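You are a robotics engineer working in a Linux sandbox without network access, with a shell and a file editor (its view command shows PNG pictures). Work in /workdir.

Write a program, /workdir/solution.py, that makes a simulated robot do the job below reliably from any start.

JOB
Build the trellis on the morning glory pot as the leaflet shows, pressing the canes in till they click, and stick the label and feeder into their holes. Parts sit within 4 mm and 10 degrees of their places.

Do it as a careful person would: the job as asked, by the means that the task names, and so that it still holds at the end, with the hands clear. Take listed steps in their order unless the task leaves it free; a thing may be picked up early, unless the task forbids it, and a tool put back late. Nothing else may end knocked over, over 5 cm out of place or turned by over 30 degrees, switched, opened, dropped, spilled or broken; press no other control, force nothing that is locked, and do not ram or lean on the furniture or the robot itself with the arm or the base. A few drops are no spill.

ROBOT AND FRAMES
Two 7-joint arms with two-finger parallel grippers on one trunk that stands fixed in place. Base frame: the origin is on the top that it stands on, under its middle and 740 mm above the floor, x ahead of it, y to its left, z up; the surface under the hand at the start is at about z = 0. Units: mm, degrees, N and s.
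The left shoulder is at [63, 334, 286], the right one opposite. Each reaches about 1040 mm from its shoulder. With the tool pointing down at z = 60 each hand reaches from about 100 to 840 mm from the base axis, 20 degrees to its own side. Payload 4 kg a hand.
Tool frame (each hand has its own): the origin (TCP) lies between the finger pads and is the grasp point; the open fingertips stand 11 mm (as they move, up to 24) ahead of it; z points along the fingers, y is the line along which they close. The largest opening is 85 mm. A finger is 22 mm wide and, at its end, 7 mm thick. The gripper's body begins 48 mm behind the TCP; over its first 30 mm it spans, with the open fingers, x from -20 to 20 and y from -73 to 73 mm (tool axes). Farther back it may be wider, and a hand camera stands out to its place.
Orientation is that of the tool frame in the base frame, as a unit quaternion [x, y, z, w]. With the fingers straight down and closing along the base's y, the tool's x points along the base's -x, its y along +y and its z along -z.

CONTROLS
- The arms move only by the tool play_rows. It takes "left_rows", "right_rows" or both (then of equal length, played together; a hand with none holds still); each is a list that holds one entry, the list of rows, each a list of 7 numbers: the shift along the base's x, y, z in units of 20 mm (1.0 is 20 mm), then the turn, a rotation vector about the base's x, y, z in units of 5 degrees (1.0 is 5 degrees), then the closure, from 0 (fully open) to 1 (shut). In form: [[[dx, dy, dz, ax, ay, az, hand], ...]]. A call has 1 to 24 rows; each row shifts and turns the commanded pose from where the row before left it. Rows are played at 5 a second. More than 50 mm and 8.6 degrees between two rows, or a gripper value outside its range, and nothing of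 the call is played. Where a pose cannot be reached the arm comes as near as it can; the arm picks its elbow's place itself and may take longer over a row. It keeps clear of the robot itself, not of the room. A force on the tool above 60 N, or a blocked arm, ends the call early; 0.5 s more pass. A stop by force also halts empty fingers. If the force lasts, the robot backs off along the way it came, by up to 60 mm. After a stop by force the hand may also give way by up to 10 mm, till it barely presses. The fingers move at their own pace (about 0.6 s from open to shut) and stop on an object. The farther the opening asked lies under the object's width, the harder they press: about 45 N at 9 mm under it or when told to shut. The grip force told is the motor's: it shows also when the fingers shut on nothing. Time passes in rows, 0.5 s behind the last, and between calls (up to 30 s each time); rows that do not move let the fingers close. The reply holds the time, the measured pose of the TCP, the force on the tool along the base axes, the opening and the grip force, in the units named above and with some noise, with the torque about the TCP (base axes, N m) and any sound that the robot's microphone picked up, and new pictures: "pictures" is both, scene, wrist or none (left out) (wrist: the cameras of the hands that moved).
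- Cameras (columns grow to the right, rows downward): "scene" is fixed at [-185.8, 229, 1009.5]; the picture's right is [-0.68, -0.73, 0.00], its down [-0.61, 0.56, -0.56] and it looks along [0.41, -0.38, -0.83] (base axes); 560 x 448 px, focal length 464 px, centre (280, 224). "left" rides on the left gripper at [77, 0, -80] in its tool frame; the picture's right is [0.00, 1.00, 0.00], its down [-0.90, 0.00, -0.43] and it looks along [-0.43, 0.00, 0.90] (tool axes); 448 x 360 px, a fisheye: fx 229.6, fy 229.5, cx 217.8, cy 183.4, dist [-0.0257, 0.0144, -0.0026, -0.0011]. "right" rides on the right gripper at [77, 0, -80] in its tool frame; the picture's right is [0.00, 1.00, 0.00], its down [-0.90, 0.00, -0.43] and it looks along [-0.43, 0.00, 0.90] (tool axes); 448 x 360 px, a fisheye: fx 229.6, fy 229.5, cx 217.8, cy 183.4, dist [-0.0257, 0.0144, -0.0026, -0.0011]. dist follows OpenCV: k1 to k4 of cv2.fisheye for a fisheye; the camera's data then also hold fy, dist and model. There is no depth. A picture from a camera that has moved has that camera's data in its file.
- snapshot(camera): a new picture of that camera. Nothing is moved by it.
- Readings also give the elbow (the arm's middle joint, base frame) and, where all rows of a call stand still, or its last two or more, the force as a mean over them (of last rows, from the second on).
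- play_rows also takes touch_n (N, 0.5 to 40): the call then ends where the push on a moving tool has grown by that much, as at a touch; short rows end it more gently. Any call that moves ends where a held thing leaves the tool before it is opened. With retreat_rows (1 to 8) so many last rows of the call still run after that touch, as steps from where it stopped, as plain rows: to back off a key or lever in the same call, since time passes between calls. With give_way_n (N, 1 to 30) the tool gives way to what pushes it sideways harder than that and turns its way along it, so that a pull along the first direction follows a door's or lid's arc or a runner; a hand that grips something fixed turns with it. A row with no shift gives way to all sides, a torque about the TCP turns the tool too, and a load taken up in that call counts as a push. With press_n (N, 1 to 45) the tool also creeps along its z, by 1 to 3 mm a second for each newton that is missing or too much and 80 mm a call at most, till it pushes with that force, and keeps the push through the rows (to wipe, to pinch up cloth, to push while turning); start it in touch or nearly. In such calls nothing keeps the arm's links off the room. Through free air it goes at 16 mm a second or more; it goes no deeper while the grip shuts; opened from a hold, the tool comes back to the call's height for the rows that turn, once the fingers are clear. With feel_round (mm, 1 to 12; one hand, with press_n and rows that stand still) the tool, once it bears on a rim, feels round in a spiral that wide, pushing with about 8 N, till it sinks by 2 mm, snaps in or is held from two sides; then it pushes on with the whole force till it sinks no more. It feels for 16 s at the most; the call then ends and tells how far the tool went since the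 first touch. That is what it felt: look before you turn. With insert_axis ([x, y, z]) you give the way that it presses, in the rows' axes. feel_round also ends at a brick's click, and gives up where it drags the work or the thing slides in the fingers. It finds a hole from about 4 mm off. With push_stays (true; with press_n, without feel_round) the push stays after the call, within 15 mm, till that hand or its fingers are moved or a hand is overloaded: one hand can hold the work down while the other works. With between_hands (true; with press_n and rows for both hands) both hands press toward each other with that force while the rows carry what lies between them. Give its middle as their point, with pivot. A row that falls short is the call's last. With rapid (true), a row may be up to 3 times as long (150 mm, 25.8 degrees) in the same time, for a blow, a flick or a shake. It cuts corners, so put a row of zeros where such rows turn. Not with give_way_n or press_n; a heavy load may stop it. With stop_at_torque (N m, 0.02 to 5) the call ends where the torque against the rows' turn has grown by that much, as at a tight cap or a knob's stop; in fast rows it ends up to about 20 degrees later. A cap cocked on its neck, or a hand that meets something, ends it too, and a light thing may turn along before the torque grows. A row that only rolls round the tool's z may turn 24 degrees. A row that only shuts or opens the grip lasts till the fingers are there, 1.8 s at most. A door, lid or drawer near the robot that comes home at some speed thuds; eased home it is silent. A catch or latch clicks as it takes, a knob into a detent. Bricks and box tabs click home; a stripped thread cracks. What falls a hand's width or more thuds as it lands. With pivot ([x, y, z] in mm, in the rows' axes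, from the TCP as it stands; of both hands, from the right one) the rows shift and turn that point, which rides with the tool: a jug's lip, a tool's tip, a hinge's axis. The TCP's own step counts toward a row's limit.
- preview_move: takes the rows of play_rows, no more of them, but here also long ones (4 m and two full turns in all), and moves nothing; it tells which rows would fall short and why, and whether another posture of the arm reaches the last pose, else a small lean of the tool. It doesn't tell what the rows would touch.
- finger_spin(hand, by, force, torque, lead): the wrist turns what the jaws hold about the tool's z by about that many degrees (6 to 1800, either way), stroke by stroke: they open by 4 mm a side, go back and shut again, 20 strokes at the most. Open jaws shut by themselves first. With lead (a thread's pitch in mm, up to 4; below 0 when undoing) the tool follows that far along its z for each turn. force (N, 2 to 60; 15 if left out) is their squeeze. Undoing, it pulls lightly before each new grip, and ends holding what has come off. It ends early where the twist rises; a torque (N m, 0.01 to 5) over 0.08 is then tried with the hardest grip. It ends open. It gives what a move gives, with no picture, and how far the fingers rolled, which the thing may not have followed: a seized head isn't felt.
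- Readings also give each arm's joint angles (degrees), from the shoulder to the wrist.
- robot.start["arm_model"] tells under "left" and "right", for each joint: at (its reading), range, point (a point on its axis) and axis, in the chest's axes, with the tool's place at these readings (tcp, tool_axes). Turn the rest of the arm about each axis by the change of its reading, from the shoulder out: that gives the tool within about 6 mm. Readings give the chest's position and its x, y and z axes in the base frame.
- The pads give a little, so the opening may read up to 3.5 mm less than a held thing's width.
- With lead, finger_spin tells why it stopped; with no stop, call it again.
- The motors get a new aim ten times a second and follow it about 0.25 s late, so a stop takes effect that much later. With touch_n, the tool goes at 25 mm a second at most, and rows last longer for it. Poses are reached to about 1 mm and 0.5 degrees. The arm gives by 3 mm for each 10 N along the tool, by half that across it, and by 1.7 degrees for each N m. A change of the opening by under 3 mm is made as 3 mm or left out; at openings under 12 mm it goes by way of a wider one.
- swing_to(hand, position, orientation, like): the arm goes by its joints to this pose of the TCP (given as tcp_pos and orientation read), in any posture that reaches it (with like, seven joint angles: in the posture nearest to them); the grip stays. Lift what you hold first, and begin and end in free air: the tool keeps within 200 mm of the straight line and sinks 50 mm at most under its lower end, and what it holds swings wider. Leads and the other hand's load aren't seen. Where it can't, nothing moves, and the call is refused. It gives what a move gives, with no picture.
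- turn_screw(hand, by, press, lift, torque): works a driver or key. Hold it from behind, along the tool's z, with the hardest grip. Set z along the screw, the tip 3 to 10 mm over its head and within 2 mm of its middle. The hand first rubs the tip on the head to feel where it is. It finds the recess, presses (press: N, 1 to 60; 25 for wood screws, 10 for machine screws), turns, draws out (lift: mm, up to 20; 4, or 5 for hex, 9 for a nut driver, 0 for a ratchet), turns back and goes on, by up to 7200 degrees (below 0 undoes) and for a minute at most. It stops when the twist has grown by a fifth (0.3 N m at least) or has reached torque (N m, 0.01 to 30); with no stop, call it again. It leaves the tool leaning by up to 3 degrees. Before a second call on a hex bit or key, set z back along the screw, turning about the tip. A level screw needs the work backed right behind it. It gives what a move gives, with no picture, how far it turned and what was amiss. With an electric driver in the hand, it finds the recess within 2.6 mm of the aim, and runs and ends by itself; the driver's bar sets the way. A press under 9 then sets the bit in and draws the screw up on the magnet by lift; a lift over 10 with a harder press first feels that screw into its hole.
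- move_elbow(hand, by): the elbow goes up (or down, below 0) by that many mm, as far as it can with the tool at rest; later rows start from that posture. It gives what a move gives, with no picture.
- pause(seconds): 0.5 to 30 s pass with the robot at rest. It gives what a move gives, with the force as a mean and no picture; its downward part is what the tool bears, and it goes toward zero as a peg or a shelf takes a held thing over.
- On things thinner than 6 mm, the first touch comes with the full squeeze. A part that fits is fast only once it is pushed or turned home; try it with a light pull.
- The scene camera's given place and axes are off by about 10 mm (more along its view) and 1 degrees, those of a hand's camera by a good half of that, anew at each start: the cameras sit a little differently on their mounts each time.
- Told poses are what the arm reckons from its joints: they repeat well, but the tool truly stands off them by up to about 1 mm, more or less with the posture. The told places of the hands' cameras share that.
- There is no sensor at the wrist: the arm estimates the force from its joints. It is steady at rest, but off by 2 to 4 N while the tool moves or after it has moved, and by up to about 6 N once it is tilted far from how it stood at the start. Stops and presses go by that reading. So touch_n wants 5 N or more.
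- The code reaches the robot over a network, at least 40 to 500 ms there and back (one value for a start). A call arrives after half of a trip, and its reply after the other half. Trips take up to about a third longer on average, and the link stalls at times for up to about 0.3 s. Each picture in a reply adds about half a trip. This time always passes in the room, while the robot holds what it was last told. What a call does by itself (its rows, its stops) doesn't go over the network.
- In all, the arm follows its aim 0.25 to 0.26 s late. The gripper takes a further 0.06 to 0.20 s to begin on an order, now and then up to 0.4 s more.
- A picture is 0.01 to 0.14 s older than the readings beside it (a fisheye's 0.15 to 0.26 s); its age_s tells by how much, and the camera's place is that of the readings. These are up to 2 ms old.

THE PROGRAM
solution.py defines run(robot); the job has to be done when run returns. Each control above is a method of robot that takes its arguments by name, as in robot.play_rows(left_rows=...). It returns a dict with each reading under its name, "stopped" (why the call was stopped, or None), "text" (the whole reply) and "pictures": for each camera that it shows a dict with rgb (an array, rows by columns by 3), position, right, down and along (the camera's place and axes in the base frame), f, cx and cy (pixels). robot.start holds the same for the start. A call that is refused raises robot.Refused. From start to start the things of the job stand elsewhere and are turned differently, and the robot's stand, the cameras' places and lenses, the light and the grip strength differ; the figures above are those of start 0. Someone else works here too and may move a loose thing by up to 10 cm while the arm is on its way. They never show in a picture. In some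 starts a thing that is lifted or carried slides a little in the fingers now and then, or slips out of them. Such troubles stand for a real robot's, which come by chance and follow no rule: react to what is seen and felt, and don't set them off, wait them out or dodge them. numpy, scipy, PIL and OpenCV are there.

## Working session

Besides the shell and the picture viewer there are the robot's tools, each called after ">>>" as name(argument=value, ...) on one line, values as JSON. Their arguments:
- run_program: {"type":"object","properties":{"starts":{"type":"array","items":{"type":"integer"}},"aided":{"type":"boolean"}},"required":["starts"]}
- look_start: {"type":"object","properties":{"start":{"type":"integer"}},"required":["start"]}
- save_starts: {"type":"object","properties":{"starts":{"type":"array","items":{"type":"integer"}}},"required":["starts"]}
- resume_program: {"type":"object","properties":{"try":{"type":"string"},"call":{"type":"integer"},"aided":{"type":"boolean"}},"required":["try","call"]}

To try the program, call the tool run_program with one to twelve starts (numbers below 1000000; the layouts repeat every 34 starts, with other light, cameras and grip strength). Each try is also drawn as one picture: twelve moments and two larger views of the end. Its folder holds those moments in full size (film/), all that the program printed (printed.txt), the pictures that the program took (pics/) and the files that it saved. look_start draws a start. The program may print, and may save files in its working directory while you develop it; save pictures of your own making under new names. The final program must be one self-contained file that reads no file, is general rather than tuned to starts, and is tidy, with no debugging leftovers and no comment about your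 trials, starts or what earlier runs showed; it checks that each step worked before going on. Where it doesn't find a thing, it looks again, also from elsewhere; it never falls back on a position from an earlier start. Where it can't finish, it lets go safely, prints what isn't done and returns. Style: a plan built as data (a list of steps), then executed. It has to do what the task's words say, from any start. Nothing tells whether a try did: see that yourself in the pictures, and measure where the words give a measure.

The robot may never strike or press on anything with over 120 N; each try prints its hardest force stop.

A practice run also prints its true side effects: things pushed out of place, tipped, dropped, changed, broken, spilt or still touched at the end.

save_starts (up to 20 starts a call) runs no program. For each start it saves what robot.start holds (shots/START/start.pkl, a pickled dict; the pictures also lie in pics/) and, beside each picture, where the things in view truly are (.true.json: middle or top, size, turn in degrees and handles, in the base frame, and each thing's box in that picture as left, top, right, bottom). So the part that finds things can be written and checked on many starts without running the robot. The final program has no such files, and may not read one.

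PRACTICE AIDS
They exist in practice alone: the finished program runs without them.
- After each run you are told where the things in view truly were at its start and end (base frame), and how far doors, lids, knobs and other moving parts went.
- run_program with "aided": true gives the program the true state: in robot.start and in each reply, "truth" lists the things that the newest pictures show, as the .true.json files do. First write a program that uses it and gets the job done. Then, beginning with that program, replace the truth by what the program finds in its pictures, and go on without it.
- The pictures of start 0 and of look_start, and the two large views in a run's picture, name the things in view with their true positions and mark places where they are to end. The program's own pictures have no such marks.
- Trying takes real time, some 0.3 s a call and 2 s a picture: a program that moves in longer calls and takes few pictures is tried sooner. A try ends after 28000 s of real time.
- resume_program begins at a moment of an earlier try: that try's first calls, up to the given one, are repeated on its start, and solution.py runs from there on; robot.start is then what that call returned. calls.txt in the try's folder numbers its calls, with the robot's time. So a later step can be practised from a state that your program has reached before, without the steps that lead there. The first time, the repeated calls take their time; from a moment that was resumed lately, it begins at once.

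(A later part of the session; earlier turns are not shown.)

```bash
cd /workdir; cat src/a_head.py src/e_hand.py; cat dev/x2.py dev/logwrap.py dev/full.py dev/build.sh dev/show.sh
```

```text
"""Builds the morning glory trellis: label, feeder, four canes, yellow hoop, red hoop.

Poses are 4 x 4 matrices in the base frame; lengths are in mm, angles in degrees.
"""
import copy
import itertools
from contextlib import suppress
from dataclasses import dataclass, replace
from functools import reduce

import cv2
import numpy as np
from scipy.sparse import csr_matrix
from scipy.sparse.csgraph import dijkstra
from scipy.spatial.transform import Rotation

X, Y, Z = np.eye(3)


class Trouble(Exception):
    """Something did not go as meant; the step may be tried again."""


class NoWay(Trouble):
    """A move was refused or found no free path; nothing has moved."""


# ---------------------------------------------------------------- geometry

def unit(v):
    return v / (np.linalg.norm(v, axis=-1, keepdims=True) + 1e-12)


def frame(place=(0, 0, 0), axes=np.eye(3)):
    pose = np.eye(4)
    pose[:3, :3], pose[:3, 3] = axes, place
    return pose


def shift(x=0.0, y=0.0, z=0.0):
    return frame((x, y, z))


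def turn(axis, angle):
    return frame(axes=Rotation.from_rotvec(axis * angle, degrees=True).as_matrix())


def nudge(six):
    """The pose given by a shift and a rotation vector."""
    return frame(six[:3], cv2.Rodrigues(np.radians(six[3:6]))[0])


def inverse(pose):
    return frame(-pose[:3, 3] @ pose[:3, :3], pose[:3, :3].T)


def carry(pose, points):
    return np.asarray(points, float) @ pose[:3, :3].T + pose[:3, 3]


def raised(pose, by):
    return shift(z=by) @ pose


def heading(v):
    return np.degrees(np.arctan2(v[1], v[0]))


def angle_between(a, b):
    return np.degrees(np.arccos(np.clip(unit(a) @ unit(b), -1, 1)))


def step_between(a, b):
    """Shift and rotation vector, in base axes, that lead from pose a to pose b."""
    spin = Rotation.from_matrix(b[:3, :3] @ a[:3, :3].T).as_rotvec(degrees=True)
    return np.r_[b[:3, 3] - a[:3, 3], spin]


def stepped(pose, step):
    return frame(pose[:3, 3] + step[:3], nudge(step)[:3, :3] @ pose[:3, :3])


def apart(a, b):
    """Distance and angle between two poses."""
    return np.linalg.norm(step_between(a, b).reshape(2, 3), axis=1)


def direction(azimuth, elevation):
    a, e = np.radians([azimuth, elevation])
    return np.array([np.cos(a) * np.cos(e), np.sin(a) * np.cos(e), np.sin(e)])


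# ---------------------------------------------------------------- driving one hand

FULL_OPENING, TOUCH, STEER_GAIN = 85.0, 8.0, 0.7


def play_together(steps_of, **feel):
    """Plays steps (mm and degrees) for each hand. Only calls that feel their way may be stopped."""
    rows = {hand.name + "_rows": [[[*map(float, step / [20, 20, 20, 5, 5, 5]), hand.closure] for step in steps]]
            for hand, steps in steps_of.items()}
    reply = next(iter(steps_of)).call("play_rows", **rows, **feel)
    for hand, steps in steps_of.items():
        hand.aim = hand.pose if reply["stopped"] else reduce(stepped, steps, hand.aim)
    if reply["stopped"] and not feel:
        raise Trouble(reply["stopped"])
    return reply


class Hand:
    """One arm with its gripper and camera."""

    def __init__(self, robot, name, readings):
        self.robot, self.name, self.readings, self.camera = robot, name, readings, Camera()
        chest = frame(readings["chest position"], np.array(readings["chest axes"]).T)
        self.arm = Arm(readings["arm_model"][name], chest)
        self.aim, self.closure = self.pose, float(np.clip(1 - self.width / FULL_OPENING, 0, 1))
        self.load, self.grasp = None, None      # name of the held part; tool pose in its frame
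        self.planned, self.parked = [], False   # poses it is about to pass; whether it is out of the way
        self.free_height, self.clicks = 0.0, 0  # where it came down from; clicks heard so far

    @property
    def pose(self):
        axes = Rotation.from_quat(self.readings[self.name + "_orientation"]).as_matrix()
        return frame(self.readings[self.name + "_tcp_pos"], axes)

    @property
    def joints(self):
        return np.array(self.readings[self.name + "_joint angles"], float)

    @property
    def width(self):
        return self.readings[self.name + "_grip_width"]

    @property
    def force(self):
        return np.array(self.readings[self.name + "_contact_force"], float)

    def call(self, control, **arguments):
        try:
            reply = getattr(self.robot, control)(**arguments)
        except self.robot.Refused as refusal:
            raise NoWay(f"{control} was refused: {refusal}") from refusal
        self.readings.update({key: value for key, value in reply.items() if key != "pictures"})
        self.clicks += "snap" in reply["text"].partition("heard:")[2]
        return reply

    def play(self, steps, **feel):
        return play_together({self: steps}, **feel)

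    def line(self, goal, pace=25.0, **feel):
        """Moves straight to a pose, by about pace mm a row."""
        way = step_between(self.aim, goal)
        count = int(max(np.linalg.norm(way[:3]) / pace, np.linalg.norm(way[3:]) / 5)) + 1
        for done in range(0, count, 24):
            reply = self.play([way / count] * min(24, count - done), **feel)
            if reply["stopped"]:
                break
        return reply

    def feel_to(self, goal):
        """Moves straight until a light touch. Returns how far the goal still is."""
        self.line(goal, 5, touch_n=TOUCH)
        return apart(self.pose, goal)[0]

    def feel_round(self):
        """Feels for the hole with a part that bears on its rim."""
        self.play([np.zeros(6)] * 2, press_n=9, feel_round=3, insert_axis=[0, 0, -1])
        self.aim = self.pose

    def steer(self, goal, count):
        """Sinks to a pose in short steps, each of which makes up for how far the last one strayed."""
        rise = max(self.pose[2, 3] - goal[2, 3], 0)
        for height, drop in zip(np.linspace(rise, 0, count + 1), np.full(count, rise / count)):
            stray = step_between(self.pose, raised(goal, height))
            self.play([STEER_GAIN * stray - drop * np.eye(6)[2]])

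    def swing(self, postures):
        """Turns the joints through the postures, in stages short enough to stay on that path."""
        for start, goal in zip([self.joints] + postures, postures):
            count = int((np.abs(goal - start) * JOINT_WEIGHT).max() // 30) + 1
            for q in np.linspace(start, goal, count + 1)[1:]:
                self.swing_stage(q)

    def swing_stage(self, q, halvings=2):
        pose = self.arm.chain(q[None])[0][0]
        try:
            reply = self.call("swing_to", hand=self.name, position=pose[:3, 3].tolist(), like=q.tolist(),
                              orientation=Rotation.from_matrix(pose[:3, :3]).as_quat().tolist())
        except NoWay:
            if halvings:
                for part in ((self.joints + q) / 2, q):
                    self.swing_stage(part, halvings - 1)
            else:
                self.line(pose)
            return
        self.aim = self.pose if reply["stopped"] else pose
        if reply["stopped"]:
            raise Trouble(f"the {self.name} arm was stopped: {reply['stopped']}")

    def open_to(self, width):
        self.closure = float(np.clip(1 - width / FULL_OPENING, 0, 1))
        return self.play([np.zeros(6)])

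    def rest(self, seconds=0.5):
        return self.call("pause", seconds=seconds)

    def balls(self, hand_balls):
        """Balls that cover the arm as it stands and wherever it is about to go."""
        postures = [self.joints[None]]
        for pose in self.planned:
            postures.append(self.arm.follow(postures[-1], pose[None], 4)[0])
        centres, radii = self.arm.balls(np.vstack(postures), hand_balls)
        return np.vstack([*centres, self.arm.shoulder]), np.r_[np.tile(radii, len(postures)), 72]

    def silhouette(self):
        centres, radii = self.arm.balls(self.joints[None], gripper_balls(self.width))
        return centres[0], radii


_ph=Builder.press_home
OFF={'label':(2.0,0.5),'feeder':(-1.5,2.0),'cane 1':(1.8,-1.5),'cane 2':(-2.5,0.5)}
Builder.press_home=lambda s,h,place:_ph(s,h,shift(*OFF[h.load])@place)
PLAN[5:]=[]
RESUME='/workdir/runs/012_start6/state1.pkl'
import pickle, time, traceback, os
np.set_printoptions(precision=2,suppress=True,linewidth=220)
def six(p): return step_between(np.eye(4),p)
class Logged:
    def __init__(s,r): s.r=r; s.start=r.start; s.Refused=r.Refused; s.n=0; s.log=[]; s.truth=r.start.get('truth'); s.quiet=False; s.fits=[]; s.known=list(s.truth or []); s.busy=lambda:[]
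    def __getattr__(s,name):
        def f(**kw):
            try: r=getattr(s.r,name)(**kw)
            except s.r.Refused as e:
                print('   REFUSED',name,str(e)[:200]); raise
            s.n+=1
            if r.get('truth'):
                for a in r['truth']:
                    o=[b for b in s.known if b['name']==a['name']]
                    if a['name']!='green cane':
                        if o and np.abs(np.array(a['centre'])-o[0]['centre']).max()>2.5 and a['name'] not in s.busy(): print('  MOVED',a['name'],o[0]['centre'],o[0]['yaw'],'->',a['centre'],a['yaw'],a['tilt'])
                        s.known=[b for b in s.known if b['name']!=a['name']]+[a]
                s.truth=r['truth']
            if name=='snapshot':
                s.log.append((s.n,kw['camera'],r['pictures'][kw['camera']],r.get('truth'))); s.quiet or print(f'   #{s.n} snap {kw["camera"]}'); return r
            h=kw.get('hand') or ('left' if 'left_rows' in kw else 'right' if 'right_rows' in kw else None)
            ex=[l[:110] for l in r['text'].split('\n') if l and not l.startswith(('left_','right_','chest','time','hardest','stops so','pictures')) and 'allow a turn' not in l]
            if h and (ex or name!='swing_to' and not s.quiet and not('left_rows' in kw and 'right_rows' in kw)):
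                o={k:v for k,v in kw.items() if k not in('hand','left_rows','right_rows','position','orientation','like')}
                print(f"   #{s.n} t{r['time']} {name[:5]} {h[0]} {o or ''} p{r[h+'_tcp_pos']} F{r[h+'_contact_force']} w{r[h+'_grip_width']}/{r[h+'_finger_force']}",ex or '')
            elif ex: print('   #',s.n,name,ex)
            return r
        return f
    def save(s): pickle.dump(dict(log=s.log,fits=s.fits),open('log.pkl','wb'))
TRUE={'pot':'morning glory pot','label':'plant label','feeder':'plant feeder','cane':'green cane','yellow':'yellow hoop','red':'red hoop','leaflet':'trellis leaflet','tips':'morning glory pot'}
def versus(truth,g):
    c=[a for a in truth or [] if a['name']==TRUE[g.kind]]
    m=carry(g.pose,{'pot':106,'tips':106,'yellow':6,'red':6}.get(g.kind,LENGTH.get(g.kind,0)/2)*Z)
    if not c: return f'at {m}'
    a=min(c,key=lambda a:np.linalg.norm(a['centre']-m))
    return f"at {m} err {m-a['centre']} yaw {heading(g.pose[:2,0]):.1f}/{a['yaw']} tilt {angle_between(g.pose[:3,2],Z):.1f}/{a['tilt']}"
ROB=None; _fit=fit
def show(name,g): print(f'  fit{getattr(g,"no","")} {name} {g.kind} sup {g.support:.2f} v{g.votes} moved {g.moved}',versus(ROB.truth,g))
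def fit(views,guesses,*a,**k):
    import sys
    before=[g.pose.copy() for g in guesses]; out=_fit(views,guesses,*a,**k); f=sys._getframe(1); names=[]
    while f and len(names)<6: names.append(f.f_code.co_name); f=f.f_back
    if 'find' not in names:
        ROB.fits.append((ROB.n,names[0],[(next((n for n,_,p,_ in ROB.log if p is v.lens),0),v.camera.mount.copy(),v.depth.astype('f2') if 0 else None) for v in views],[(g.kind,b,g.pose.copy(),g.doubt,g.hidden_below) for g,b in zip(guesses,before)]))
        for g,b in zip(guesses,before):
            g.no=len(ROB.fits)-1; g.moved=six(inverse(b)@g.pose)
            if names[0] not in('measure','hoop_on_canes','check_seated'): show(names[0],g)
    return out
def note(name,x):
    if name=='steered': print('  steered error',step_between(x[1],x[0].pose),'aim',step_between(x[1],x[0].aim))
    elif name=='eyes': show('eyes',x[0]); show('eyes '+' '.join(str(e.round(1)) for e in x[2]),x[1])
    elif name=='pairs': print('  pairs',x)
    elif name=='bear': print('  bear',np.round(x[0],1),np.round(x[1]))
    else:
        for g in x: show(name,g)
def dump(b,k):
    c=b.cell
    pickle.dump(dict(k=k,n=ROB.n,job={a:v for a,v in vars(b).items() if a!='cell'},cell={a:v for a,v in vars(c).items() if a not in('hands','first_views')},
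        hands=[dict(mount=h.camera.mount,gain=h.camera.gain,cal=h.camera.calibrated,parked=h.parked,load=h.load,grasp=h.grasp,closure=h.closure,aim=h.aim) for h in c.hands]),open(f'state{k}.pkl','wb'))
    print(f'=== step {k} at call {ROB.n}:',PLAN[k].title)
def restore(robot,path):
    d=pickle.load(open(path,'rb')); st=pickle.load(open('/workdir/shots/5/start.pkl','rb'))
    robot.start=dict(robot.start,pictures=st['pictures']); b=Builder(robot); vars(b).update(d['job']); vars(b.cell).update(d['cell']); robot.n=d['n']
    for h,e in zip(b.cell.hands,d['hands']):
        h.camera.mount,h.camera.gain,h.camera.calibrated,h.parked,h.load,h.grasp,h.closure,h.aim=[e[k] for k in('mount','gain','cal','parked','load','grasp','closure','aim')]
    return b,d['k']
RESUME=None
def run(robot):
    global ROB
    ROB=robot=Logged(robot)
    b,k0=restore(robot,RESUME) if RESUME else (Builder(robot),0)
    res='DONE'; t0=time.time()
    try:
        for k,step in list(enumerate(PLAN))[k0:]:
            robot.busy=lambda: [TRUE[kind_of(step.arguments[0])]] if step.arguments else []
            dump(b,k)
            if not carry_out(b,step): res='GAVE UP at '+step.title; break
    except Exception: print(traceback.format_exc()); res='CRASH'
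    robot.save(); print('RESULT',res,f'real {time.time()-t0:.0f}s cpu {time.process_time():.0f}s')
#!/bin/bash
cd /workdir; cat src/a_head.py src/b_arm.py src/c_vision.py $(ls src/d_*.py 2>/dev/null) src/e_hand.py src/f_cell.py "$@" > solution.py; python3 -m py_compile solution.py && echo built
#!/bin/sh
cut -c1-${2:-200} /workdir/runs/$1/printed.txt | grep -v "^   #[0-9]* \(snap\|t[0-9.]* [a-z_]* [lr] [^[]*p\[[^]]*\] F\[[^]]*\] w[0-9./-]* $\)" | awk '/^  bear/{gsub(/\. /," ");gsub(/\.\]/,"]");gsub(/ +/," ");printf "%s |",substr($0,6);next}{print}'
```

```bash
cd /workdir; cat src/f_cell.py src/d_find.py
```

```text
# ---------------------------------------------------------------- the work place

CAMERA_IN_TOOL = frame((77, 0, -80), Rotation.from_matrix(
    np.column_stack([Y, (-0.9026, 0, -0.4306), (-0.4306, 0, 0.9026)])).as_matrix())
ABOVE_ALL, ABOVE_SMALL_PARTS, ABOVE_FLAT_PARTS = 280.0, 125.0, 35.0


def kind_of(name):
    return name.split()[0]


def viewpoint(target, distance, azimuth, elevation, upside_down):
    """The tool pose from which the camera sees the target a little above its fingers."""
    sight = -direction(azimuth, elevation)
    right = direction(azimuth + (90 if upside_down else -90), 0)
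    camera = frame(target - distance * sight, np.column_stack([right, np.cross(sight, right), sight]))
    return camera @ turn(X, -9) @ inverse(CAMERA_IN_TOOL)


def body_balls(kind, pose):
    """Balls (x, y, z, radius) that cover a thing."""
    if kind in HOOPS:
        balls = [(*corner(a, 6), 10) for a in range(0, 360, 9)]
    else:
        balls = {"pot": [(0, 0, 62, 82), (22, 0, 165, 48)],
                 "leaflet": [(z / 2 - 71, y, z - 5, 36) for y in range(-180, 181, 45) for z in range(30, 265, 45)],
                 "label": [(0, 0, z, 8) for z in (6, 20, 34, 48)] + [(0, y, 72, 18) for y in (-12, 12)],
                 "feeder": [(0, 0, z, 6) for z in (5, 17, 29)] + [(0, 0, z, 13) for z in (50, 67, 84, 101)],
                 "cane": [(0, 0, z, 8) for z in np.linspace(6, CANE_LENGTH - 6, 22)]}[kind]
    balls = np.array(balls, float)
    return np.column_stack([carry(pose, balls[:, :3]), balls[:, 3]])


def blocks_of(kind, pose):
    """Upright obstacles that cover a thing."""
    if kind == "pot":
        return ([block(pose, RIM_TOP, radius=85), block(pose @ shift(19, -3), 152, (14, 31), 12),
                 block(pose @ shift(23, 4.5) @ turn(Z, 27), 180, (33, 12), 7), block(pose @ shift(25, 1), 212, (7, 18), 12)]
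                + [block(pose @ frame(corner(a, 0)), RIM_TOP, radius=11) for a in CORNERS])
    if kind == "leaflet":
        return [block(pose @ shift(near / 2), top, ((200 - near) / 2, 215))
                for near, top in ((0, 30), (15, 70), (35, 130), (65, 200), (100, 275))]
    if kind == "holder":
        return [block(pose, 36, (22, 92))]
    if kind in HOOPS:
        return [block(pose, body_balls(kind, pose)[:, 2].max() + 6, radius=104)]
    if kind == "label" and pose[2, 2] > 0.9:
        return [block(pose, pose[2, 3] + LABEL_LENGTH, (0, 24), 2)]
    foot, head = carry(pose, [0 * Z, LENGTH[kind] * Z])
    radius = {"cane": 6, "feeder": 12, "label": 25}[kind]
    top = max(foot[2], head[2]) + min(radius, 12) * np.hypot(*pose[:2, 2])
    return [block(frame((foot + head) / 2) @ turn(Z, heading(head - foot)), top,
                  (np.hypot(*(head - foot)[:2]) / 2, 0), radius)]


class Cell:
    """Both hands and what is known of the things round them."""

    def __init__(self, robot):
        readings = {key: value for key, value in robot.start.items() if key != "pictures"}
        self.hands = [Hand(robot, name, readings) for name in ("left", "right")]
        self.things, self.seats = {}, {}    # poses: in the base frame; of fitted parts, in the pot's frame
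        self.first_views = [self.view_of(hand, robot.start["pictures"][hand.name]) for hand in self.hands]
        self.floor, self.walls = ABOVE_ALL, None
        self.measure_table(self.first_views)

    def measure_table(self, views):
        far, right = table_edges(views)
        self.walls = (far, right - 10)

    def set_pot(self, pose):
        self.things["pot"] = pose = shift(*pose[:2, 3]) @ turn(Z, heading(pose[:2, 0]))
        self.things.update({name: pose @ seat for name, seat in self.seats.items()})

    def other(self, hand):
        return self.hands[hand is self.hands[0]]

    def by_distance(self, point):
        return sorted(self.hands, key=lambda hand: np.linalg.norm(hand.arm.shoulder - point))

    # ------------------------------------------------ moving

    @staticmethod
    def loaded_balls(hand):
        balls = gripper_balls(hand.width)
        return np.vstack([balls, body_balls(kind_of(hand.load), inverse(hand.grasp))]) if hand.load else balls

    def blocks(self, hand, ignore=()):
        mast = [block(np.eye(4), 1200, radius=45), block(np.eye(4), 80, (90, 30), 5),
                block(frame(self.other(hand).arm.shoulder), 350, radius=52)]
        away = [*ignore, *(h.load for h in self.hands)]
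        return mast + [b for name, pose in self.things.items() if name not in away for b in blocks_of(kind_of(name), pose)]

    def space(self, hand):
        """What the hand and its load must avoid on the way."""
        other = self.other(hand)
        return Space(hand.arm, self.loaded_balls(hand), self.blocks(hand), self.walls, self.floor,
                     other.balls(self.loaded_balls(other)))

    def work_space(self, hand, opening, part, watched=False):
        """What the hand must avoid while it handles the part, the other arm being parked or about to watch."""
        shoulder = self.other(hand).arm.shoulder
        other_arm, room = (shoulder + np.outer(range(0, 450, 60), Z), np.full(8, 78)), None
        if watched:
            pot = self.things["pot"][:3, 3]
            room = np.linspace(pot + 200 * unit(shoulder - pot) + 200 * Z, shoulder + 300 * Z, 5)
        return Space(hand.arm, gripper_balls(opening), self.blocks(hand, [part]), self.walls, 0.0, other_arm, room)

    def travel(self, hand, ranked):
        """Swings to the first posture of a well ranked way that it finds a path to; returns its option."""
        space, goals = self.space(hand), []
        for way in ranked:
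            if len(goals) < 30 and all(np.abs(way[2] - goal[2]).max() > 10 + len(goals) for goal in goals):
                goals += [way] if min(space.clearance(way[2][None])) > -3 else []
        route = goals and space.route(hand.joints, np.array([g[2] for g in goals]), np.array([g[0] for g in goals]))
        if not route:
            raise NoWay(f"the {hand.name} hand has no free way")
        _, which, posture = goals[route[0]]
        if np.abs(posture - hand.joints).max() > 0.5:
            hand.parked = False
            hand.free_height = 0.0
            hand.swing(route[1])
        hand.free_height = hand.aim[2, 3]
        return which

    def park(self, hand):
        """Takes the hand up and to its own side, away from the work."""
        if not hand.parked:
            side, above_base = np.sign(hand.arm.shoulder[1]), hand.arm.shoulder * [1, 1, 0] + 540 * Z
            options = [(0.3 * abs(azimuth - 60), [frame(above_base) @ turn(Z, side * azimuth) @ shift(330) @ turn(Y, 145) @ turn(Z, roll)])
                       for azimuth in range(-15, 76, 15) for roll in range(0, 360, 45)]
            self.travel(hand, self.space(hand).rank(options, hand.joints, 12))
            hand.parked = True

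    # ------------------------------------------------ looking

    def view_of(self, hand, picture):
        return View(picture, hand.camera, map(np.concatenate, zip(*(h.silhouette() for h in self.hands))))

    def look(self, hand):
        hand.rest()
        return self.view_of(hand, hand.call("snapshot", camera=hand.name)["pictures"][hand.name])

    def past_known(self, view):
        """The view without what the leaflet, the pot and the fitted parts hide."""
        balls = [body_balls(kind_of(name), self.things[name]) for name in ("leaflet", "pot", *self.seats) if name in self.things]
        return view.behind(np.vstack(balls)[:, :3], np.vstack(balls)[:, 3]) if balls else view

    def look_at(self, hand, target, distances, elevations, sights=(), dislike=lambda way: 0, seen=None):
        """A picture of the target; the first distance and elevation are liked best.

        The first of the sights must be in free view, the others should be; the thing named seen hides nothing.
        """
        space, options = self.space(hand), []
        hiding, other_arm = replace(space, blocks=self.blocks(hand, [seen]), floor=-50), self.other(hand).silhouette()
        steps = np.r_[np.arange(14.0, 60, 5), np.arange(60.0, 450, 15)][:, None]
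        for distance, elevation, azimuth in itertools.product(distances, elevations, range(0, 360, 15)):
            way = direction(azimuth, elevation)
            cost = 0.1 * abs(distance - distances[0]) + 0.4 * abs(elevation - elevations[0]) + dislike(way)
            for number, sight in enumerate(sights):
                ray = sight + np.minimum(steps, distance - 30) * unit(target + distance * way - sight)
                if min(hiding.gaps(ray).min(), ball_gap(ray, np.zeros(len(ray)), *other_arm)) < 1:
                    cost += 25 if number else np.inf
            if np.isfinite(cost):
                options += [(cost + 3 * flip, [viewpoint(target, distance, azimuth, elevation, flip)]) for flip in (0, 1)]
        self.travel(hand, space.rank(options, hand.joints, 15) if options else [])
        return self.look(hand)

    def look_round(self, hand, target, count, spread, distances, elevations, sights=(), earlier=()):
        """Pictures of the target from directions that differ, if possible, by the spread, also from earlier ones."""
        views = []

        def sameness(way):
            angles = np.array([angle_between(way, view.pose[:3, 3] - target) for view in (*earlier, *views)])
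            return 1.5 * np.maximum(spread - np.minimum(angles, 180 - angles), 0).sum()

        for _ in range(count):
            views.append(self.look_at(hand, target, distances, elevations, sights, sameness))
        return views

    def spot(self, name, views, fallen=False):
        """Notes where the thing is if the views show it."""
        kind = kind_of(name)
        found = find(views if kind in ("pot", "leaflet") else list(map(self.past_known, views)), kind, fallen)
        if found is not None and kind == "pot":
            self.set_pot(found)
        elif found is not None:
            self.things[name] = found
        return found is not None

    def search(self, name, near, fallen=False):
        """Looks over the table, place by place, until the thing is found."""
        places = [np.array([x, y, 0.0]) for x in (250, self.walls[0] - 180) for y in np.arange(self.walls[1] + 220, 600, 280)]
        for place in [near * [1, 1, 0]] + sorted(places, key=lambda place: np.linalg.norm(place - near)):
            for hand in self.by_distance(place):
                try:
                    if not hand.load:
                        self.park(self.other(hand))
                        view = self.look_at(hand, place, (420, 500, 580), (80, 65, 50))
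                        if self.spot(name, [view], fallen):
                            return
                        break
                except Trouble:
                    continue
        raise Trouble(f"the {name} is not to be seen")

    def calibrate(self, hand):
        """Finds how the hand's camera sits on its mount, from pictures all round the pot."""
        self.park(self.other(hand))
        views = self.look_round(hand, carry(self.things["pot"], 110 * Z), 4, 50, (220, 260, 310, 380), (60, 75, 45, 35))
        pot, = fit(views, [Guess("pot", self.things["pot"], (20, 20, 0.3, 0, 0, 10))], 16, calibrate=True)
        if pot.support < 0.6:
            hand.camera.mount = np.eye(4)
            self.spot("pot", views[-1:])
            raise Trouble(f"the {hand.name} camera's pictures of the pot don't agree")
        hand.camera.calibrated = True
        self.set_pot(pot.pose)
        return views


# ---------------------------------------------------------------- finding things on the table

MAP_STEP, MAP_REACH = 3.0, 600.0
BLOCK_FLOOR, REST_HEIGHT = 6.0, 16.5
LENGTH = {"cane": CANE_LENGTH, "feeder": FEEDER_LENGTH, "label": LABEL_LENGTH}


def lying(kind, height):
    """A long part on its side: its x points up."""
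    return shift(z=height) @ turn(Y, -90) @ shift(z=-LENGTH[kind] / 2)


# For each kind: the ways it can rest, as supplied or fallen, and the turns to try them at.
RESTING = {"pot": ([np.eye(4)], range(0, 360, 3)),
           "leaflet": ([np.eye(4)], np.arange(-45, 45, 1.0)),
           "yellow": ([np.eye(4)], range(0, 90, 2)),
           "red": ([np.eye(4)], range(0, 90, 2)),
           "cane": ([lying("cane", REST_HEIGHT), lying("cane", 7)], range(0, 360, 2)),
           "feeder": ([shift(z=BLOCK_FLOOR), lying("feeder", FEEDER_RADIUS)], range(0, 360, 8)),
           "label": ([shift(z=BLOCK_FLOOR), lying("label", 1.5)], range(0, 360, 6))}
LEAST_VOTES = {"pot": 110, "leaflet": 26, "yellow": 80, "red": 65, "cane": 62, "feeder": 28, "label": 28}


def middle(kind, pose):
    return carry(pose, LENGTH.get(kind, 0) / 2 * Z)


def at_rest(kind, pose, height_doubt=0.3):
    """A guess for a thing that rests somewhere near that pose."""
    up = np.abs(pose[2, :3]) > 0.7
    in_block = kind in LENGTH and up[2] and pose[2, 3] < 30
    return Guess(kind, pose, (*np.where(up, height_doubt, 15), *np.where(up, 8, 0.5)),
                 37 if in_block else -np.inf)


def sweep(view, kind, resting, count):
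    """The places and turns at which the resting thing's outline meets the most edges."""
    offsets = np.arange(-MAP_REACH, MAP_REACH, MAP_STEP)
    ground = np.stack(np.meshgrid(view.pose[0, 3] + offsets, view.pose[1, 3] + offsets, [0.0], indexing="ij"), -1)[:, :, 0]
    maps, pairs, margin = {}, [], 90

    def map_of(channel, level):
        if (channel, level) not in maps:
            points = ground + level * MAP_STEP * Z
            pixels = view.project(points)
            values, seen = view.sample(channel, pixels), view.shows(points, pixels)
            plain = CHANNELS[channel](*WOOD)
            maps[channel, level] = np.pad(np.where(seen, values - plain, 0), margin).astype(np.int16)
        return maps[channel, level]

    standing = kind in LENGTH and resting[2, 2] > 0.7
    eye = carry(inverse(resting), (-300 * standing, 0, 400))
    for channel, edge in OUTLINES[kind](eye):
        edge = edge[carry(resting, edge[:, 0])[:, 2] > at_rest(kind, resting).hidden_below]
        pairs += [(channel, carry(resting, [point + 2.5 * toward, point - 2.5 * toward]))
                  for point, _, toward in edge[::1 + len(edge) // 60]]
    best, best_yaw = np.full(ground.shape[:2], -1, np.int16), np.zeros(ground.shape[:2])
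    for yaw in RESTING[kind][1]:
        score, spin = np.zeros_like(best), turn(Z, yaw)
        for channel, pair in pairs:
            bright, dark = (map_of(channel, k)[margin + i:, margin + j:][:len(best), :len(best)]
                            for i, j, k in np.round(carry(spin, pair) / MAP_STEP).astype(int))
            score += cv2.min(cv2.max(cv2.subtract(bright, dark), -20), 20)
        best_yaw[score > best], best = yaw, np.maximum(best, score)
    poses = []
    for _ in range(count):
        i, j = np.unravel_index(np.argmax(best), best.shape)
        poses.append(frame(ground[i, j]) @ turn(Z, best_yaw[i, j]) @ resting)
        along = poses[-1][1::-1, 2] * LENGTH.get(kind, 0) / MAP_STEP
        cv2.line(best, *(np.int32((j, i) + s * along).tolist() for s in (1, -1)), -1, 18)
    return poses


def look_alikes(kind, pose):
    """Poses that are easily taken for this one."""
    if kind == "pot":
        return [pose @ turn(Z, a) for a in (0, 90, 180, 270)]
    if kind == "cane":
        return [pose, pose @ shift(z=CANE_LENGTH) @ turn(X, 180)]
    return [pose]


def refine(views, kind, pose, search=8, height_doubt=0.3):
    """The best fit of a thing that rests near that pose."""
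    guesses = [fit(views, [at_rest(kind, alike, height_doubt)], search)[0] for alike in look_alikes(kind, pose)]
    return max(guesses, key=lambda guess: guess.votes)


def find(views, kind, fallen=False):
    """The pose of the clearest thing of that kind, or None."""
    guesses = [refine([view], kind, pose, 2, 1 if view.camera.calibrated else 6) for view in views
               for resting in RESTING[kind][0][:1 + fallen] for pose in sweep(view, kind, resting, 4)]
    clear = [guess for guess in guesses if guess.support > 0.75 and guess.votes >= LEAST_VOTES[kind]]
    return max(clear, key=lambda guess: guess.votes * guess.support ** 2).pose if clear else None


def table_edges(views):
    """The table's far and right edge, as far as bare wood is seen to reach."""
    xs, ys = np.arange(100, 1100, 5.0), np.arange(-1500, 700, 5.0)
    ground = np.stack(np.meshgrid(xs, ys, [0.0], indexing="ij"), -1)[:, :, 0]
    wood = np.zeros(ground.shape[:2], bool)
    for view in views:
        pixels = view.project(ground)
        rgb = cv2.remap(cv2.blur(view.rgb, (3, 3)), pixels.astype(np.float32), None, cv2.INTER_LINEAR) / WOOD
        near = np.linalg.norm(ground - view.pose[:3, 3], axis=2) < 2 * view.pose[2, 3]
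        wood |= near & view.shows(ground, pixels) & (rgb[..., 2] < 1.06 * rgb[..., 0]) & (rgb[..., 0] > 0.4)
    _, labels, stats, _ = cv2.connectedComponentsWithStats(cv2.morphologyEx(np.uint8(wood), cv2.MORPH_OPEN, np.ones((5, 5))))
    table = labels == 1 + np.argmax(stats[1:, cv2.CC_STAT_AREA])
    return xs[table.sum(1) > 20].max(), ys[table.sum(0) > 20].min()
```

>>> resume_program(try="012_start6", call=42, aided=true)

```text
start 6: the program ran to its end; ended at 692 s after 292 calls; force stops 0; side effects: none; picture: runs/033_start6/film.png
truly, at the start (base frame, mm): yellow hoop middle [349.0, -501.0, 6.0], turned -89.0 degrees; red hoop middle [586.0, -584.0, 6.0], turned -81.0 degrees; plant label middle [571.0, -291.0, 51.0], turned -74.0 degrees; plant feeder middle [588.0, -351.0, 62.0], turned -74.0 degrees; green cane middle [154.0, 84.0, 17.0], turned 168.0 degrees; green cane middle [196.0, 74.0, 17.0], turned -12.0 degrees; green cane middle [239.0, 65.0, 17.0], turned -12.0 degrees; green cane middle [281.0, 55.0, 17.0], turned -12.0 degrees; trellis leaflet middle [573.0, 109.0, 133.0], turned -93.0 degrees; morning glory pot middle [405.0, -210.0, 106.0], turned -90.0 degrees; label block middle [579.0, -320.0, 18.0], turned -74.0 degrees
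truly, at the end (base frame, mm): yellow hoop middle [349.0, -501.0, 6.0], turned -89.0 degrees; red hoop middle [586.0, -584.0, 6.0], turned -81.0 degrees; plant label middle [363.0, -191.0, 115.0], turned -90.0 degrees; plant feeder middle [382.0, -248.0, 126.0], turned -168.0 degrees; green cane middle [470.0, -142.0, 223.0], turned -64.0 degrees; green cane middle [194.0, 75.0, 17.0], turned -13.0 degrees; green cane middle [472.0, -275.0, 223.0], turned 91.0 degrees; green cane middle [280.0, 55.0, 17.0], turned -13.0 degrees; morning glory pot middle [404.0, -210.0, 106.0], turned -89.0 degrees; trellis leaflet middle [573.0, 109.0, 133.0], turned -93.0 degrees; cane rest middle [216.0, 67.0, 8.0], turned -103.0 degrees; label block middle [579.0, -320.0, 18.0], turned -74.0 degrees
ess_n': 9, 'feel_round': 3, 'insert_axis': [0, 0, -1]} p[463.8, -123.8, 309.2] F[-3.4, -3.5, 10.7] w10.4/53.0 ['the left tool went since the first touch: [-0.6, 2.0, -0.8]']
   #296 t634.7 play_ l {'touch_n': 8.0} p[464.6, -122.7, 309.1] F[-2.6, -3.1, 2.9] w10.4/52.7 ['stopped in row 3 (left hand): the force on the tool changed by as much as was asked; the commanded pose now li']
press cane 2 into its socket: the cane 2 doesn't go in
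   #298 t637.8 play_ l  p[464.6, -122.0, 360.1] F[-1.2, -2.1, 1.7] w10.4/52.8 
   #305 t651.5 play_ l {'touch_n': 8.0} p[466.9, -126.2, 326.2] F[-0.1, -3.2, 2.5] w10.4/52.6 
   #306 t652.3 play_ r  p[225.0, -615.4, 539.7] F[0.2, 0.8, 2.3] w85.2/0.0 
   #311 snap right
   #317 snap right
  fit92 measure pot sup 0.68 v364 moved [ 0.05 -0.04  0.12  0.    0.    0.01] at [ 405.01 -211.07  106.26] err [ 0.01 -1.07  0.26] yaw 0.2/-90.0 tilt 0.0/0
  fit92 measure cane sup 0.96 v139 moved [ 3.92 -1.85 -0.09 -0.38 -1.15  0.  ] at [ 471.1  -142.91  270.4 ] err [ 1.1  -1.91  0.4 ] yaw 120.4/-64.0 tilt 1.0/1
   #318 t673.8 play_ l  p[464.6, -125.7, 322.2] F[-1.0, -3.4, 3.1] w10.4/52.8 
   #319 t674.6 play_ l  p[464.0, -127.3, 319.5] F[-0.3, -2.2, 2.1] w10.4/52.1 
   #320 t675.4 play_ l  p[464.8, -125.8, 316.0] F[-1.9, -2.9, 3.1] w10.4/52.8 
   #321 t676.2 play_ l  p[463.7, -126.1, 311.6] F[-2.3, -2.2, 2.6] w10.4/52.7 
   #323 t679.9 play_ l {'touch_n': 8.0} p[464.4, -126.1, 280.2] F[-0.9, -2.7, 4.4] w10.4/52.6 ['stopped in row 8 (left hand): the force on the tool changed by as much as was asked; the commanded pose now li']
   #324 t681.1 play_ l  p[464.5, -126.1, 280.1] F[-1.1, -2.2, 7.6] w10.4/52.9 
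   #325 t682.3 play_ l  p[464.5, -126.2, 280.0] F[-1.4, -1.6, 10.8] w10.4/52.8 
   #326 t683.5 play_ l  p[464.4, -126.3, 279.9] F[-1.7, -1.0, 13.8] w10.4/52.7 
   #327 t684.7 play_ l  p[464.6, -126.4, 279.8] F[-2.0, -0.3, 16.1] w10.4/52.9 
   #328 t685.9 play_ l  p[464.5, -126.2, 279.7] F[-2.7, -0.8, 19.0] w10.4/52.5 
   #329 t687.1 play_ l  p[465.0, -126.3, 278.5] F[-1.1, -1.0, 21.2] w10.4/52.3 ['heard: snap']
   #330 t688.0 play_ l  p[465.8, -126.3, 278.7] F[-0.2, -3.0, 5.2] w10.4/52.9 
   #331 t688.9 play_ l  p[464.2, -126.0, 277.6] F[-0.7, -1.0, 2.7] w22.0/0.1 
   #332 t690.7 play_ l  p[452.6, -57.2, 276.5] F[-2.9, -2.7, 3.4] w22.0/0.0 
   #334 snap right
  fit93 seated cane sup 0.97 v75 moved [ 0.8  -0.5   1.76  0.86 -0.7   0.  ] at [ 473.94 -143.87  224.49] err [ 3.94 -1.87  1.49] yaw 120.2/-64.0 tilt 1.1/0
RESULT DONE real 787s cpu 46s
```

```bash
cd /workdir; dev/show.sh 033_start6 230 | grep -n "feel_round\|measure\|step\|press \|stick \|snap'\|seated\|touch_n" | cut -c1-260
```

```text
1:=== step 1 at call 42: stick the label into its slot
3:  fit7 measure pot sup 0.82 v603 moved [-0.    0.1  -0.08  0.    0.   -0.01] at [ 404.72 -210.46  105.79] err [-0.28 -0.46 -0.21] yaw -0.0/-90.0 tilt 0.0/0
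4:  fit7 measure label sup 0.70 v151 moved [ -0.66 -19.84   5.48 -15.81   0.46   0.3 ] at [ 362.94 -191.26  165.62] err [-0.06 -0.26  1.62] yaw 0.1/-90.0 tilt 0.3/0
5:   #84 t180.3 play_ l {'touch_n': 8.0} p[365.7, -183.9, 188.8] F[-0.9, -0.7, 0.7] w3.2/47.4 ['stopped in row 4 (left hand): the force on the tool changed by as much as was asked; the commanded pose now li']
6:   #85 t187.2 play_ l {'press_n': 9, 'feel_round': 3, 'insert_axis': [0, 0, -1]} p[361.7, -182.6, 159.1] F[-1.2, 0.1, 1.5] w3.2/47.2 ['the left tool went since the first touch: [-3.9, 0.9, -30.0]', 'stopped in row 2 (left hand): i
7:  fit38 seated label sup 1.00 v45 moved [ 0.19 -0.45  1.73  0.53 -0.36  0.27] at [ 362.65 -191.3   116.52] err [-0.35 -1.3   1.52] yaw 0.2/-91.0 tilt 0.6/0
8:=== step 2 at call 93: stick the feeder into its hole
10:  fit41 measure pot sup 0.82 v600 moved [ 0.02 -0.02 -0.1  -0.    0.   -0.01] at [ 404.27 -210.02  105.79] err [-0.73 -0.02 -0.21] yaw 0.0/-90.0 tilt 0.0/0
11:  fit41 measure feeder sup 0.69 v123 moved [-0.25 -0.97  0.16  0.04 -0.35 -0.  ] at [ 380.48 -245.19  174.68] err [-0.52 -0.19  1.68] yaw -150.1/-168.0 tilt 0.5/0
12:   #131 t275.0 play_ r {'touch_n': 8.0} p[378.5, -245.8, 177.1] F[-0.6, -1.1, 1.4] w22.8/52.5 ['stopped in row 8 (right hand): the force on the tool changed by as much as was asked; the commanded pose now l']
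13:  fit77 seated feeder sup 1.00 v35 moved [-0.1  -0.36  1.49  1.81  0.92  0.  ] at [ 378.53 -244.58  127.74] err [-1.47  0.42  1.74] yaw -150.0/-168.0 tilt 2.0/0
14:=== step 3 at call 139: press cane 1 into its socket
17:  fit81 measure pot sup 0.67 v320 moved [-0.03 -0.03 -0.03 -0.    0.   -0.  ] at [ 403.98 -209.21  105.96] err [-1.02  0.79 -0.04] yaw 0.1/-90.0 tilt 0.0/0
18:  fit81 measure cane sup 0.93 v129 moved [-1.46 -1.73  3.19 -0.19 -0.5   0.  ] at [ 470.01 -273.89  273.97] err [-0.99  1.11  1.97] yaw -104.9/87.0 tilt 0.5/1
19:   #182 t373.0 play_ r {'touch_n': 8.0} p[468.6, -297.4, 309.7] F[-1.4, -1.1, -1.5] w10.8/52.5 ['stopped in row 3 (right hand): the force on the tool changed by as much as was asked; the commanded pose now l']
20:   #183 t390.1 play_ r {'press_n': 9, 'feel_round': 3, 'insert_axis': [0, 0, -1]} p[466.0, -297.5, 309.1] F[-0.6, -2.2, 7.4] w10.4/52.4 ['the right tool went since the first touch: [-2.3, 0.3, -0.3]']
21:   #184 t391.2 play_ r {'touch_n': 8.0} p[466.0, -297.7, 309.1] F[-2.3, -1.5, -0.6] w10.4/52.3 ['stopped in row 2 (right hand): the force on the tool changed by as much as was asked; the commanded pose now l']
22:press cane 1 into its socket: the cane 1 doesn't go in
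23:  fit83 measure pot sup 0.70 v326 moved [-0.02  0.03  0.03 -0.    0.    0.  ] at [ 403.81 -209.24  106.09] err [-1.19  0.76  0.09] yaw 0.2/-90.0 tilt 0.0/0
24:  fit83 measure cane sup 0.94 v130 moved [ 4.59  0.62  0.6   0.23 -1.25 -0.  ] at [ 470.11 -277.47  270.64] err [-0.89  1.53  1.64] yaw -104.7/91.0 tilt 1.5/2
25:   #211 t447.7 play_ r {'touch_n': 8.0} p[468.6, -297.1, 308.8] F[-2.5, -0.3, -1.4] w10.4/52.6 ['stopped in row 3 (right hand): the force on the tool changed by as much as was asked; the commanded pose now l']
26:   #212 t464.9 play_ r {'press_n': 9, 'feel_round': 3, 'insert_axis': [0, 0, -1]} p[465.9, -297.0, 308.5] F[-1.8, -2.9, 8.0] w10.4/53.2 ['the right tool went since the first touch: [-2.4, 0.3, -0.5]']
27:   #213 t466.0 play_ r {'touch_n': 8.0} p[465.8, -297.2, 308.5] F[-2.0, -1.5, -0.8] w10.4/52.8 ['stopped in row 3 (right hand): the force on the tool changed by as much as was asked; the commanded pose now l']
28:press cane 1 into its socket: the cane 1 doesn't go in
29:  fit85 measure pot sup 0.67 v281 moved [-0.    0.05 -0.01  0.    0.    0.02] at [ 404.03 -209.34  105.99] err [-0.97  0.66 -0.01] yaw 0.2/-90.0 tilt 0.0/0
30:  fit85 measure cane sup 0.77 v110 moved [ 6.24  0.12 -0.18  0.1  -1.79  0.  ] at [ 469.62 -277.87  270.36] err [-0.38  1.13  0.36] yaw -104.7/91.0 tilt 2.0/2
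31:   #239 t512.2 play_ r {'touch_n': 8.0} p[469.1, -296.6, 278.9] F[-3.6, -2.2, -0.4] w10.4/52.8 ['stopped in row 8 (right hand): the force on the tool changed by as much as was asked; the commanded pose now l']
32:   #244 t518.2 play_ r  p[468.0, -295.8, 277.2] F[-4.3, -2.5, 18.7] w10.4/52.0 ['heard: snap']
33:  fit86 seated cane sup 0.94 v47 moved [ 0.08  0.2  -0.    0.04 -0.98  0.  ] at [ 471.45 -273.37  222.47] err [ 0.45  2.63 -0.53] yaw -104.8/91.0 tilt 1.0/0
34:=== step 4 at call 249: press cane 2 into its socket
37:  fit90 measure pot sup 0.65 v350 moved [ 0.03 -0.03  0.14  0.    0.   -0.01] at [ 404.86 -210.96  106.31] err [-0.14 -0.96  0.31] yaw 0.2/-90.0 tilt 0.0/0
38:  fit90 measure cane sup 0.94 v131 moved [-0.91  0.58  2.19  0.08 -0.03 -0.  ] at [ 470.61 -143.15  272.81] err [ 0.61 -1.15  1.81] yaw 120.1/-70.0 tilt 0.2/0
39:   #294 t616.4 play_ l {'touch_n': 8.0} p[464.7, -125.5, 309.6] F[0.0, -2.0, 2.7] w10.4/52.9 ['stopped in row 4 (left hand): the force on the tool changed by as much as was asked; the commanded pose now li']
40:   #295 t633.6 play_ l {'press_n': 9, 'feel_round': 3, 'insert_axis': [0, 0, -1]} p[463.8, -123.8, 309.2] F[-3.4, -3.5, 10.7] w10.4/53.0 ['the left tool went since the first touch: [-0.6, 2.0, -0.8]']
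41:   #296 t634.7 play_ l {'touch_n': 8.0} p[464.6, -122.7, 309.1] F[-2.6, -3.1, 2.9] w10.4/52.7 ['stopped in row 3 (left hand): the force on the tool changed by as much as was asked; the commanded pose now li']
42:press cane 2 into its socket: the cane 2 doesn't go in
43:  fit92 measure pot sup 0.68 v364 moved [ 0.05 -0.04  0.12  0.    0.    0.01] at [ 405.01 -211.07  106.26] err [ 0.01 -1.07  0.26] yaw 0.2/-90.0 tilt 0.0/0
44:  fit92 measure cane sup 0.96 v139 moved [ 3.92 -1.85 -0.09 -0.38 -1.15  0.  ] at [ 471.1  -142.91  270.4 ] err [ 1.1  -1.91  0.4 ] yaw 120.4/-64.0 tilt 1.0/1
45:   #323 t679.9 play_ l {'touch_n': 8.0} p[464.4, -126.1, 280.2] F[-0.9, -2.7, 4.4] w10.4/52.6 ['stopped in row 8 (left hand): the force on the tool changed by as much as was asked; the commanded pose now li']
46:   #329 t687.1 play_ l  p[465.0, -126.3, 278.5] F[-1.1, -1.0, 21.2] w10.4/52.3 ['heard: snap']
47:  fit93 seated cane sup 0.97 v75 moved [ 0.8  -0.5   1.76  0.86 -0.7   0.  ] at [ 473.94 -143.87  224.49] err [ 3.94 -1.87  1.49] yaw 120.2/-64.0 tilt 1.1/0
```

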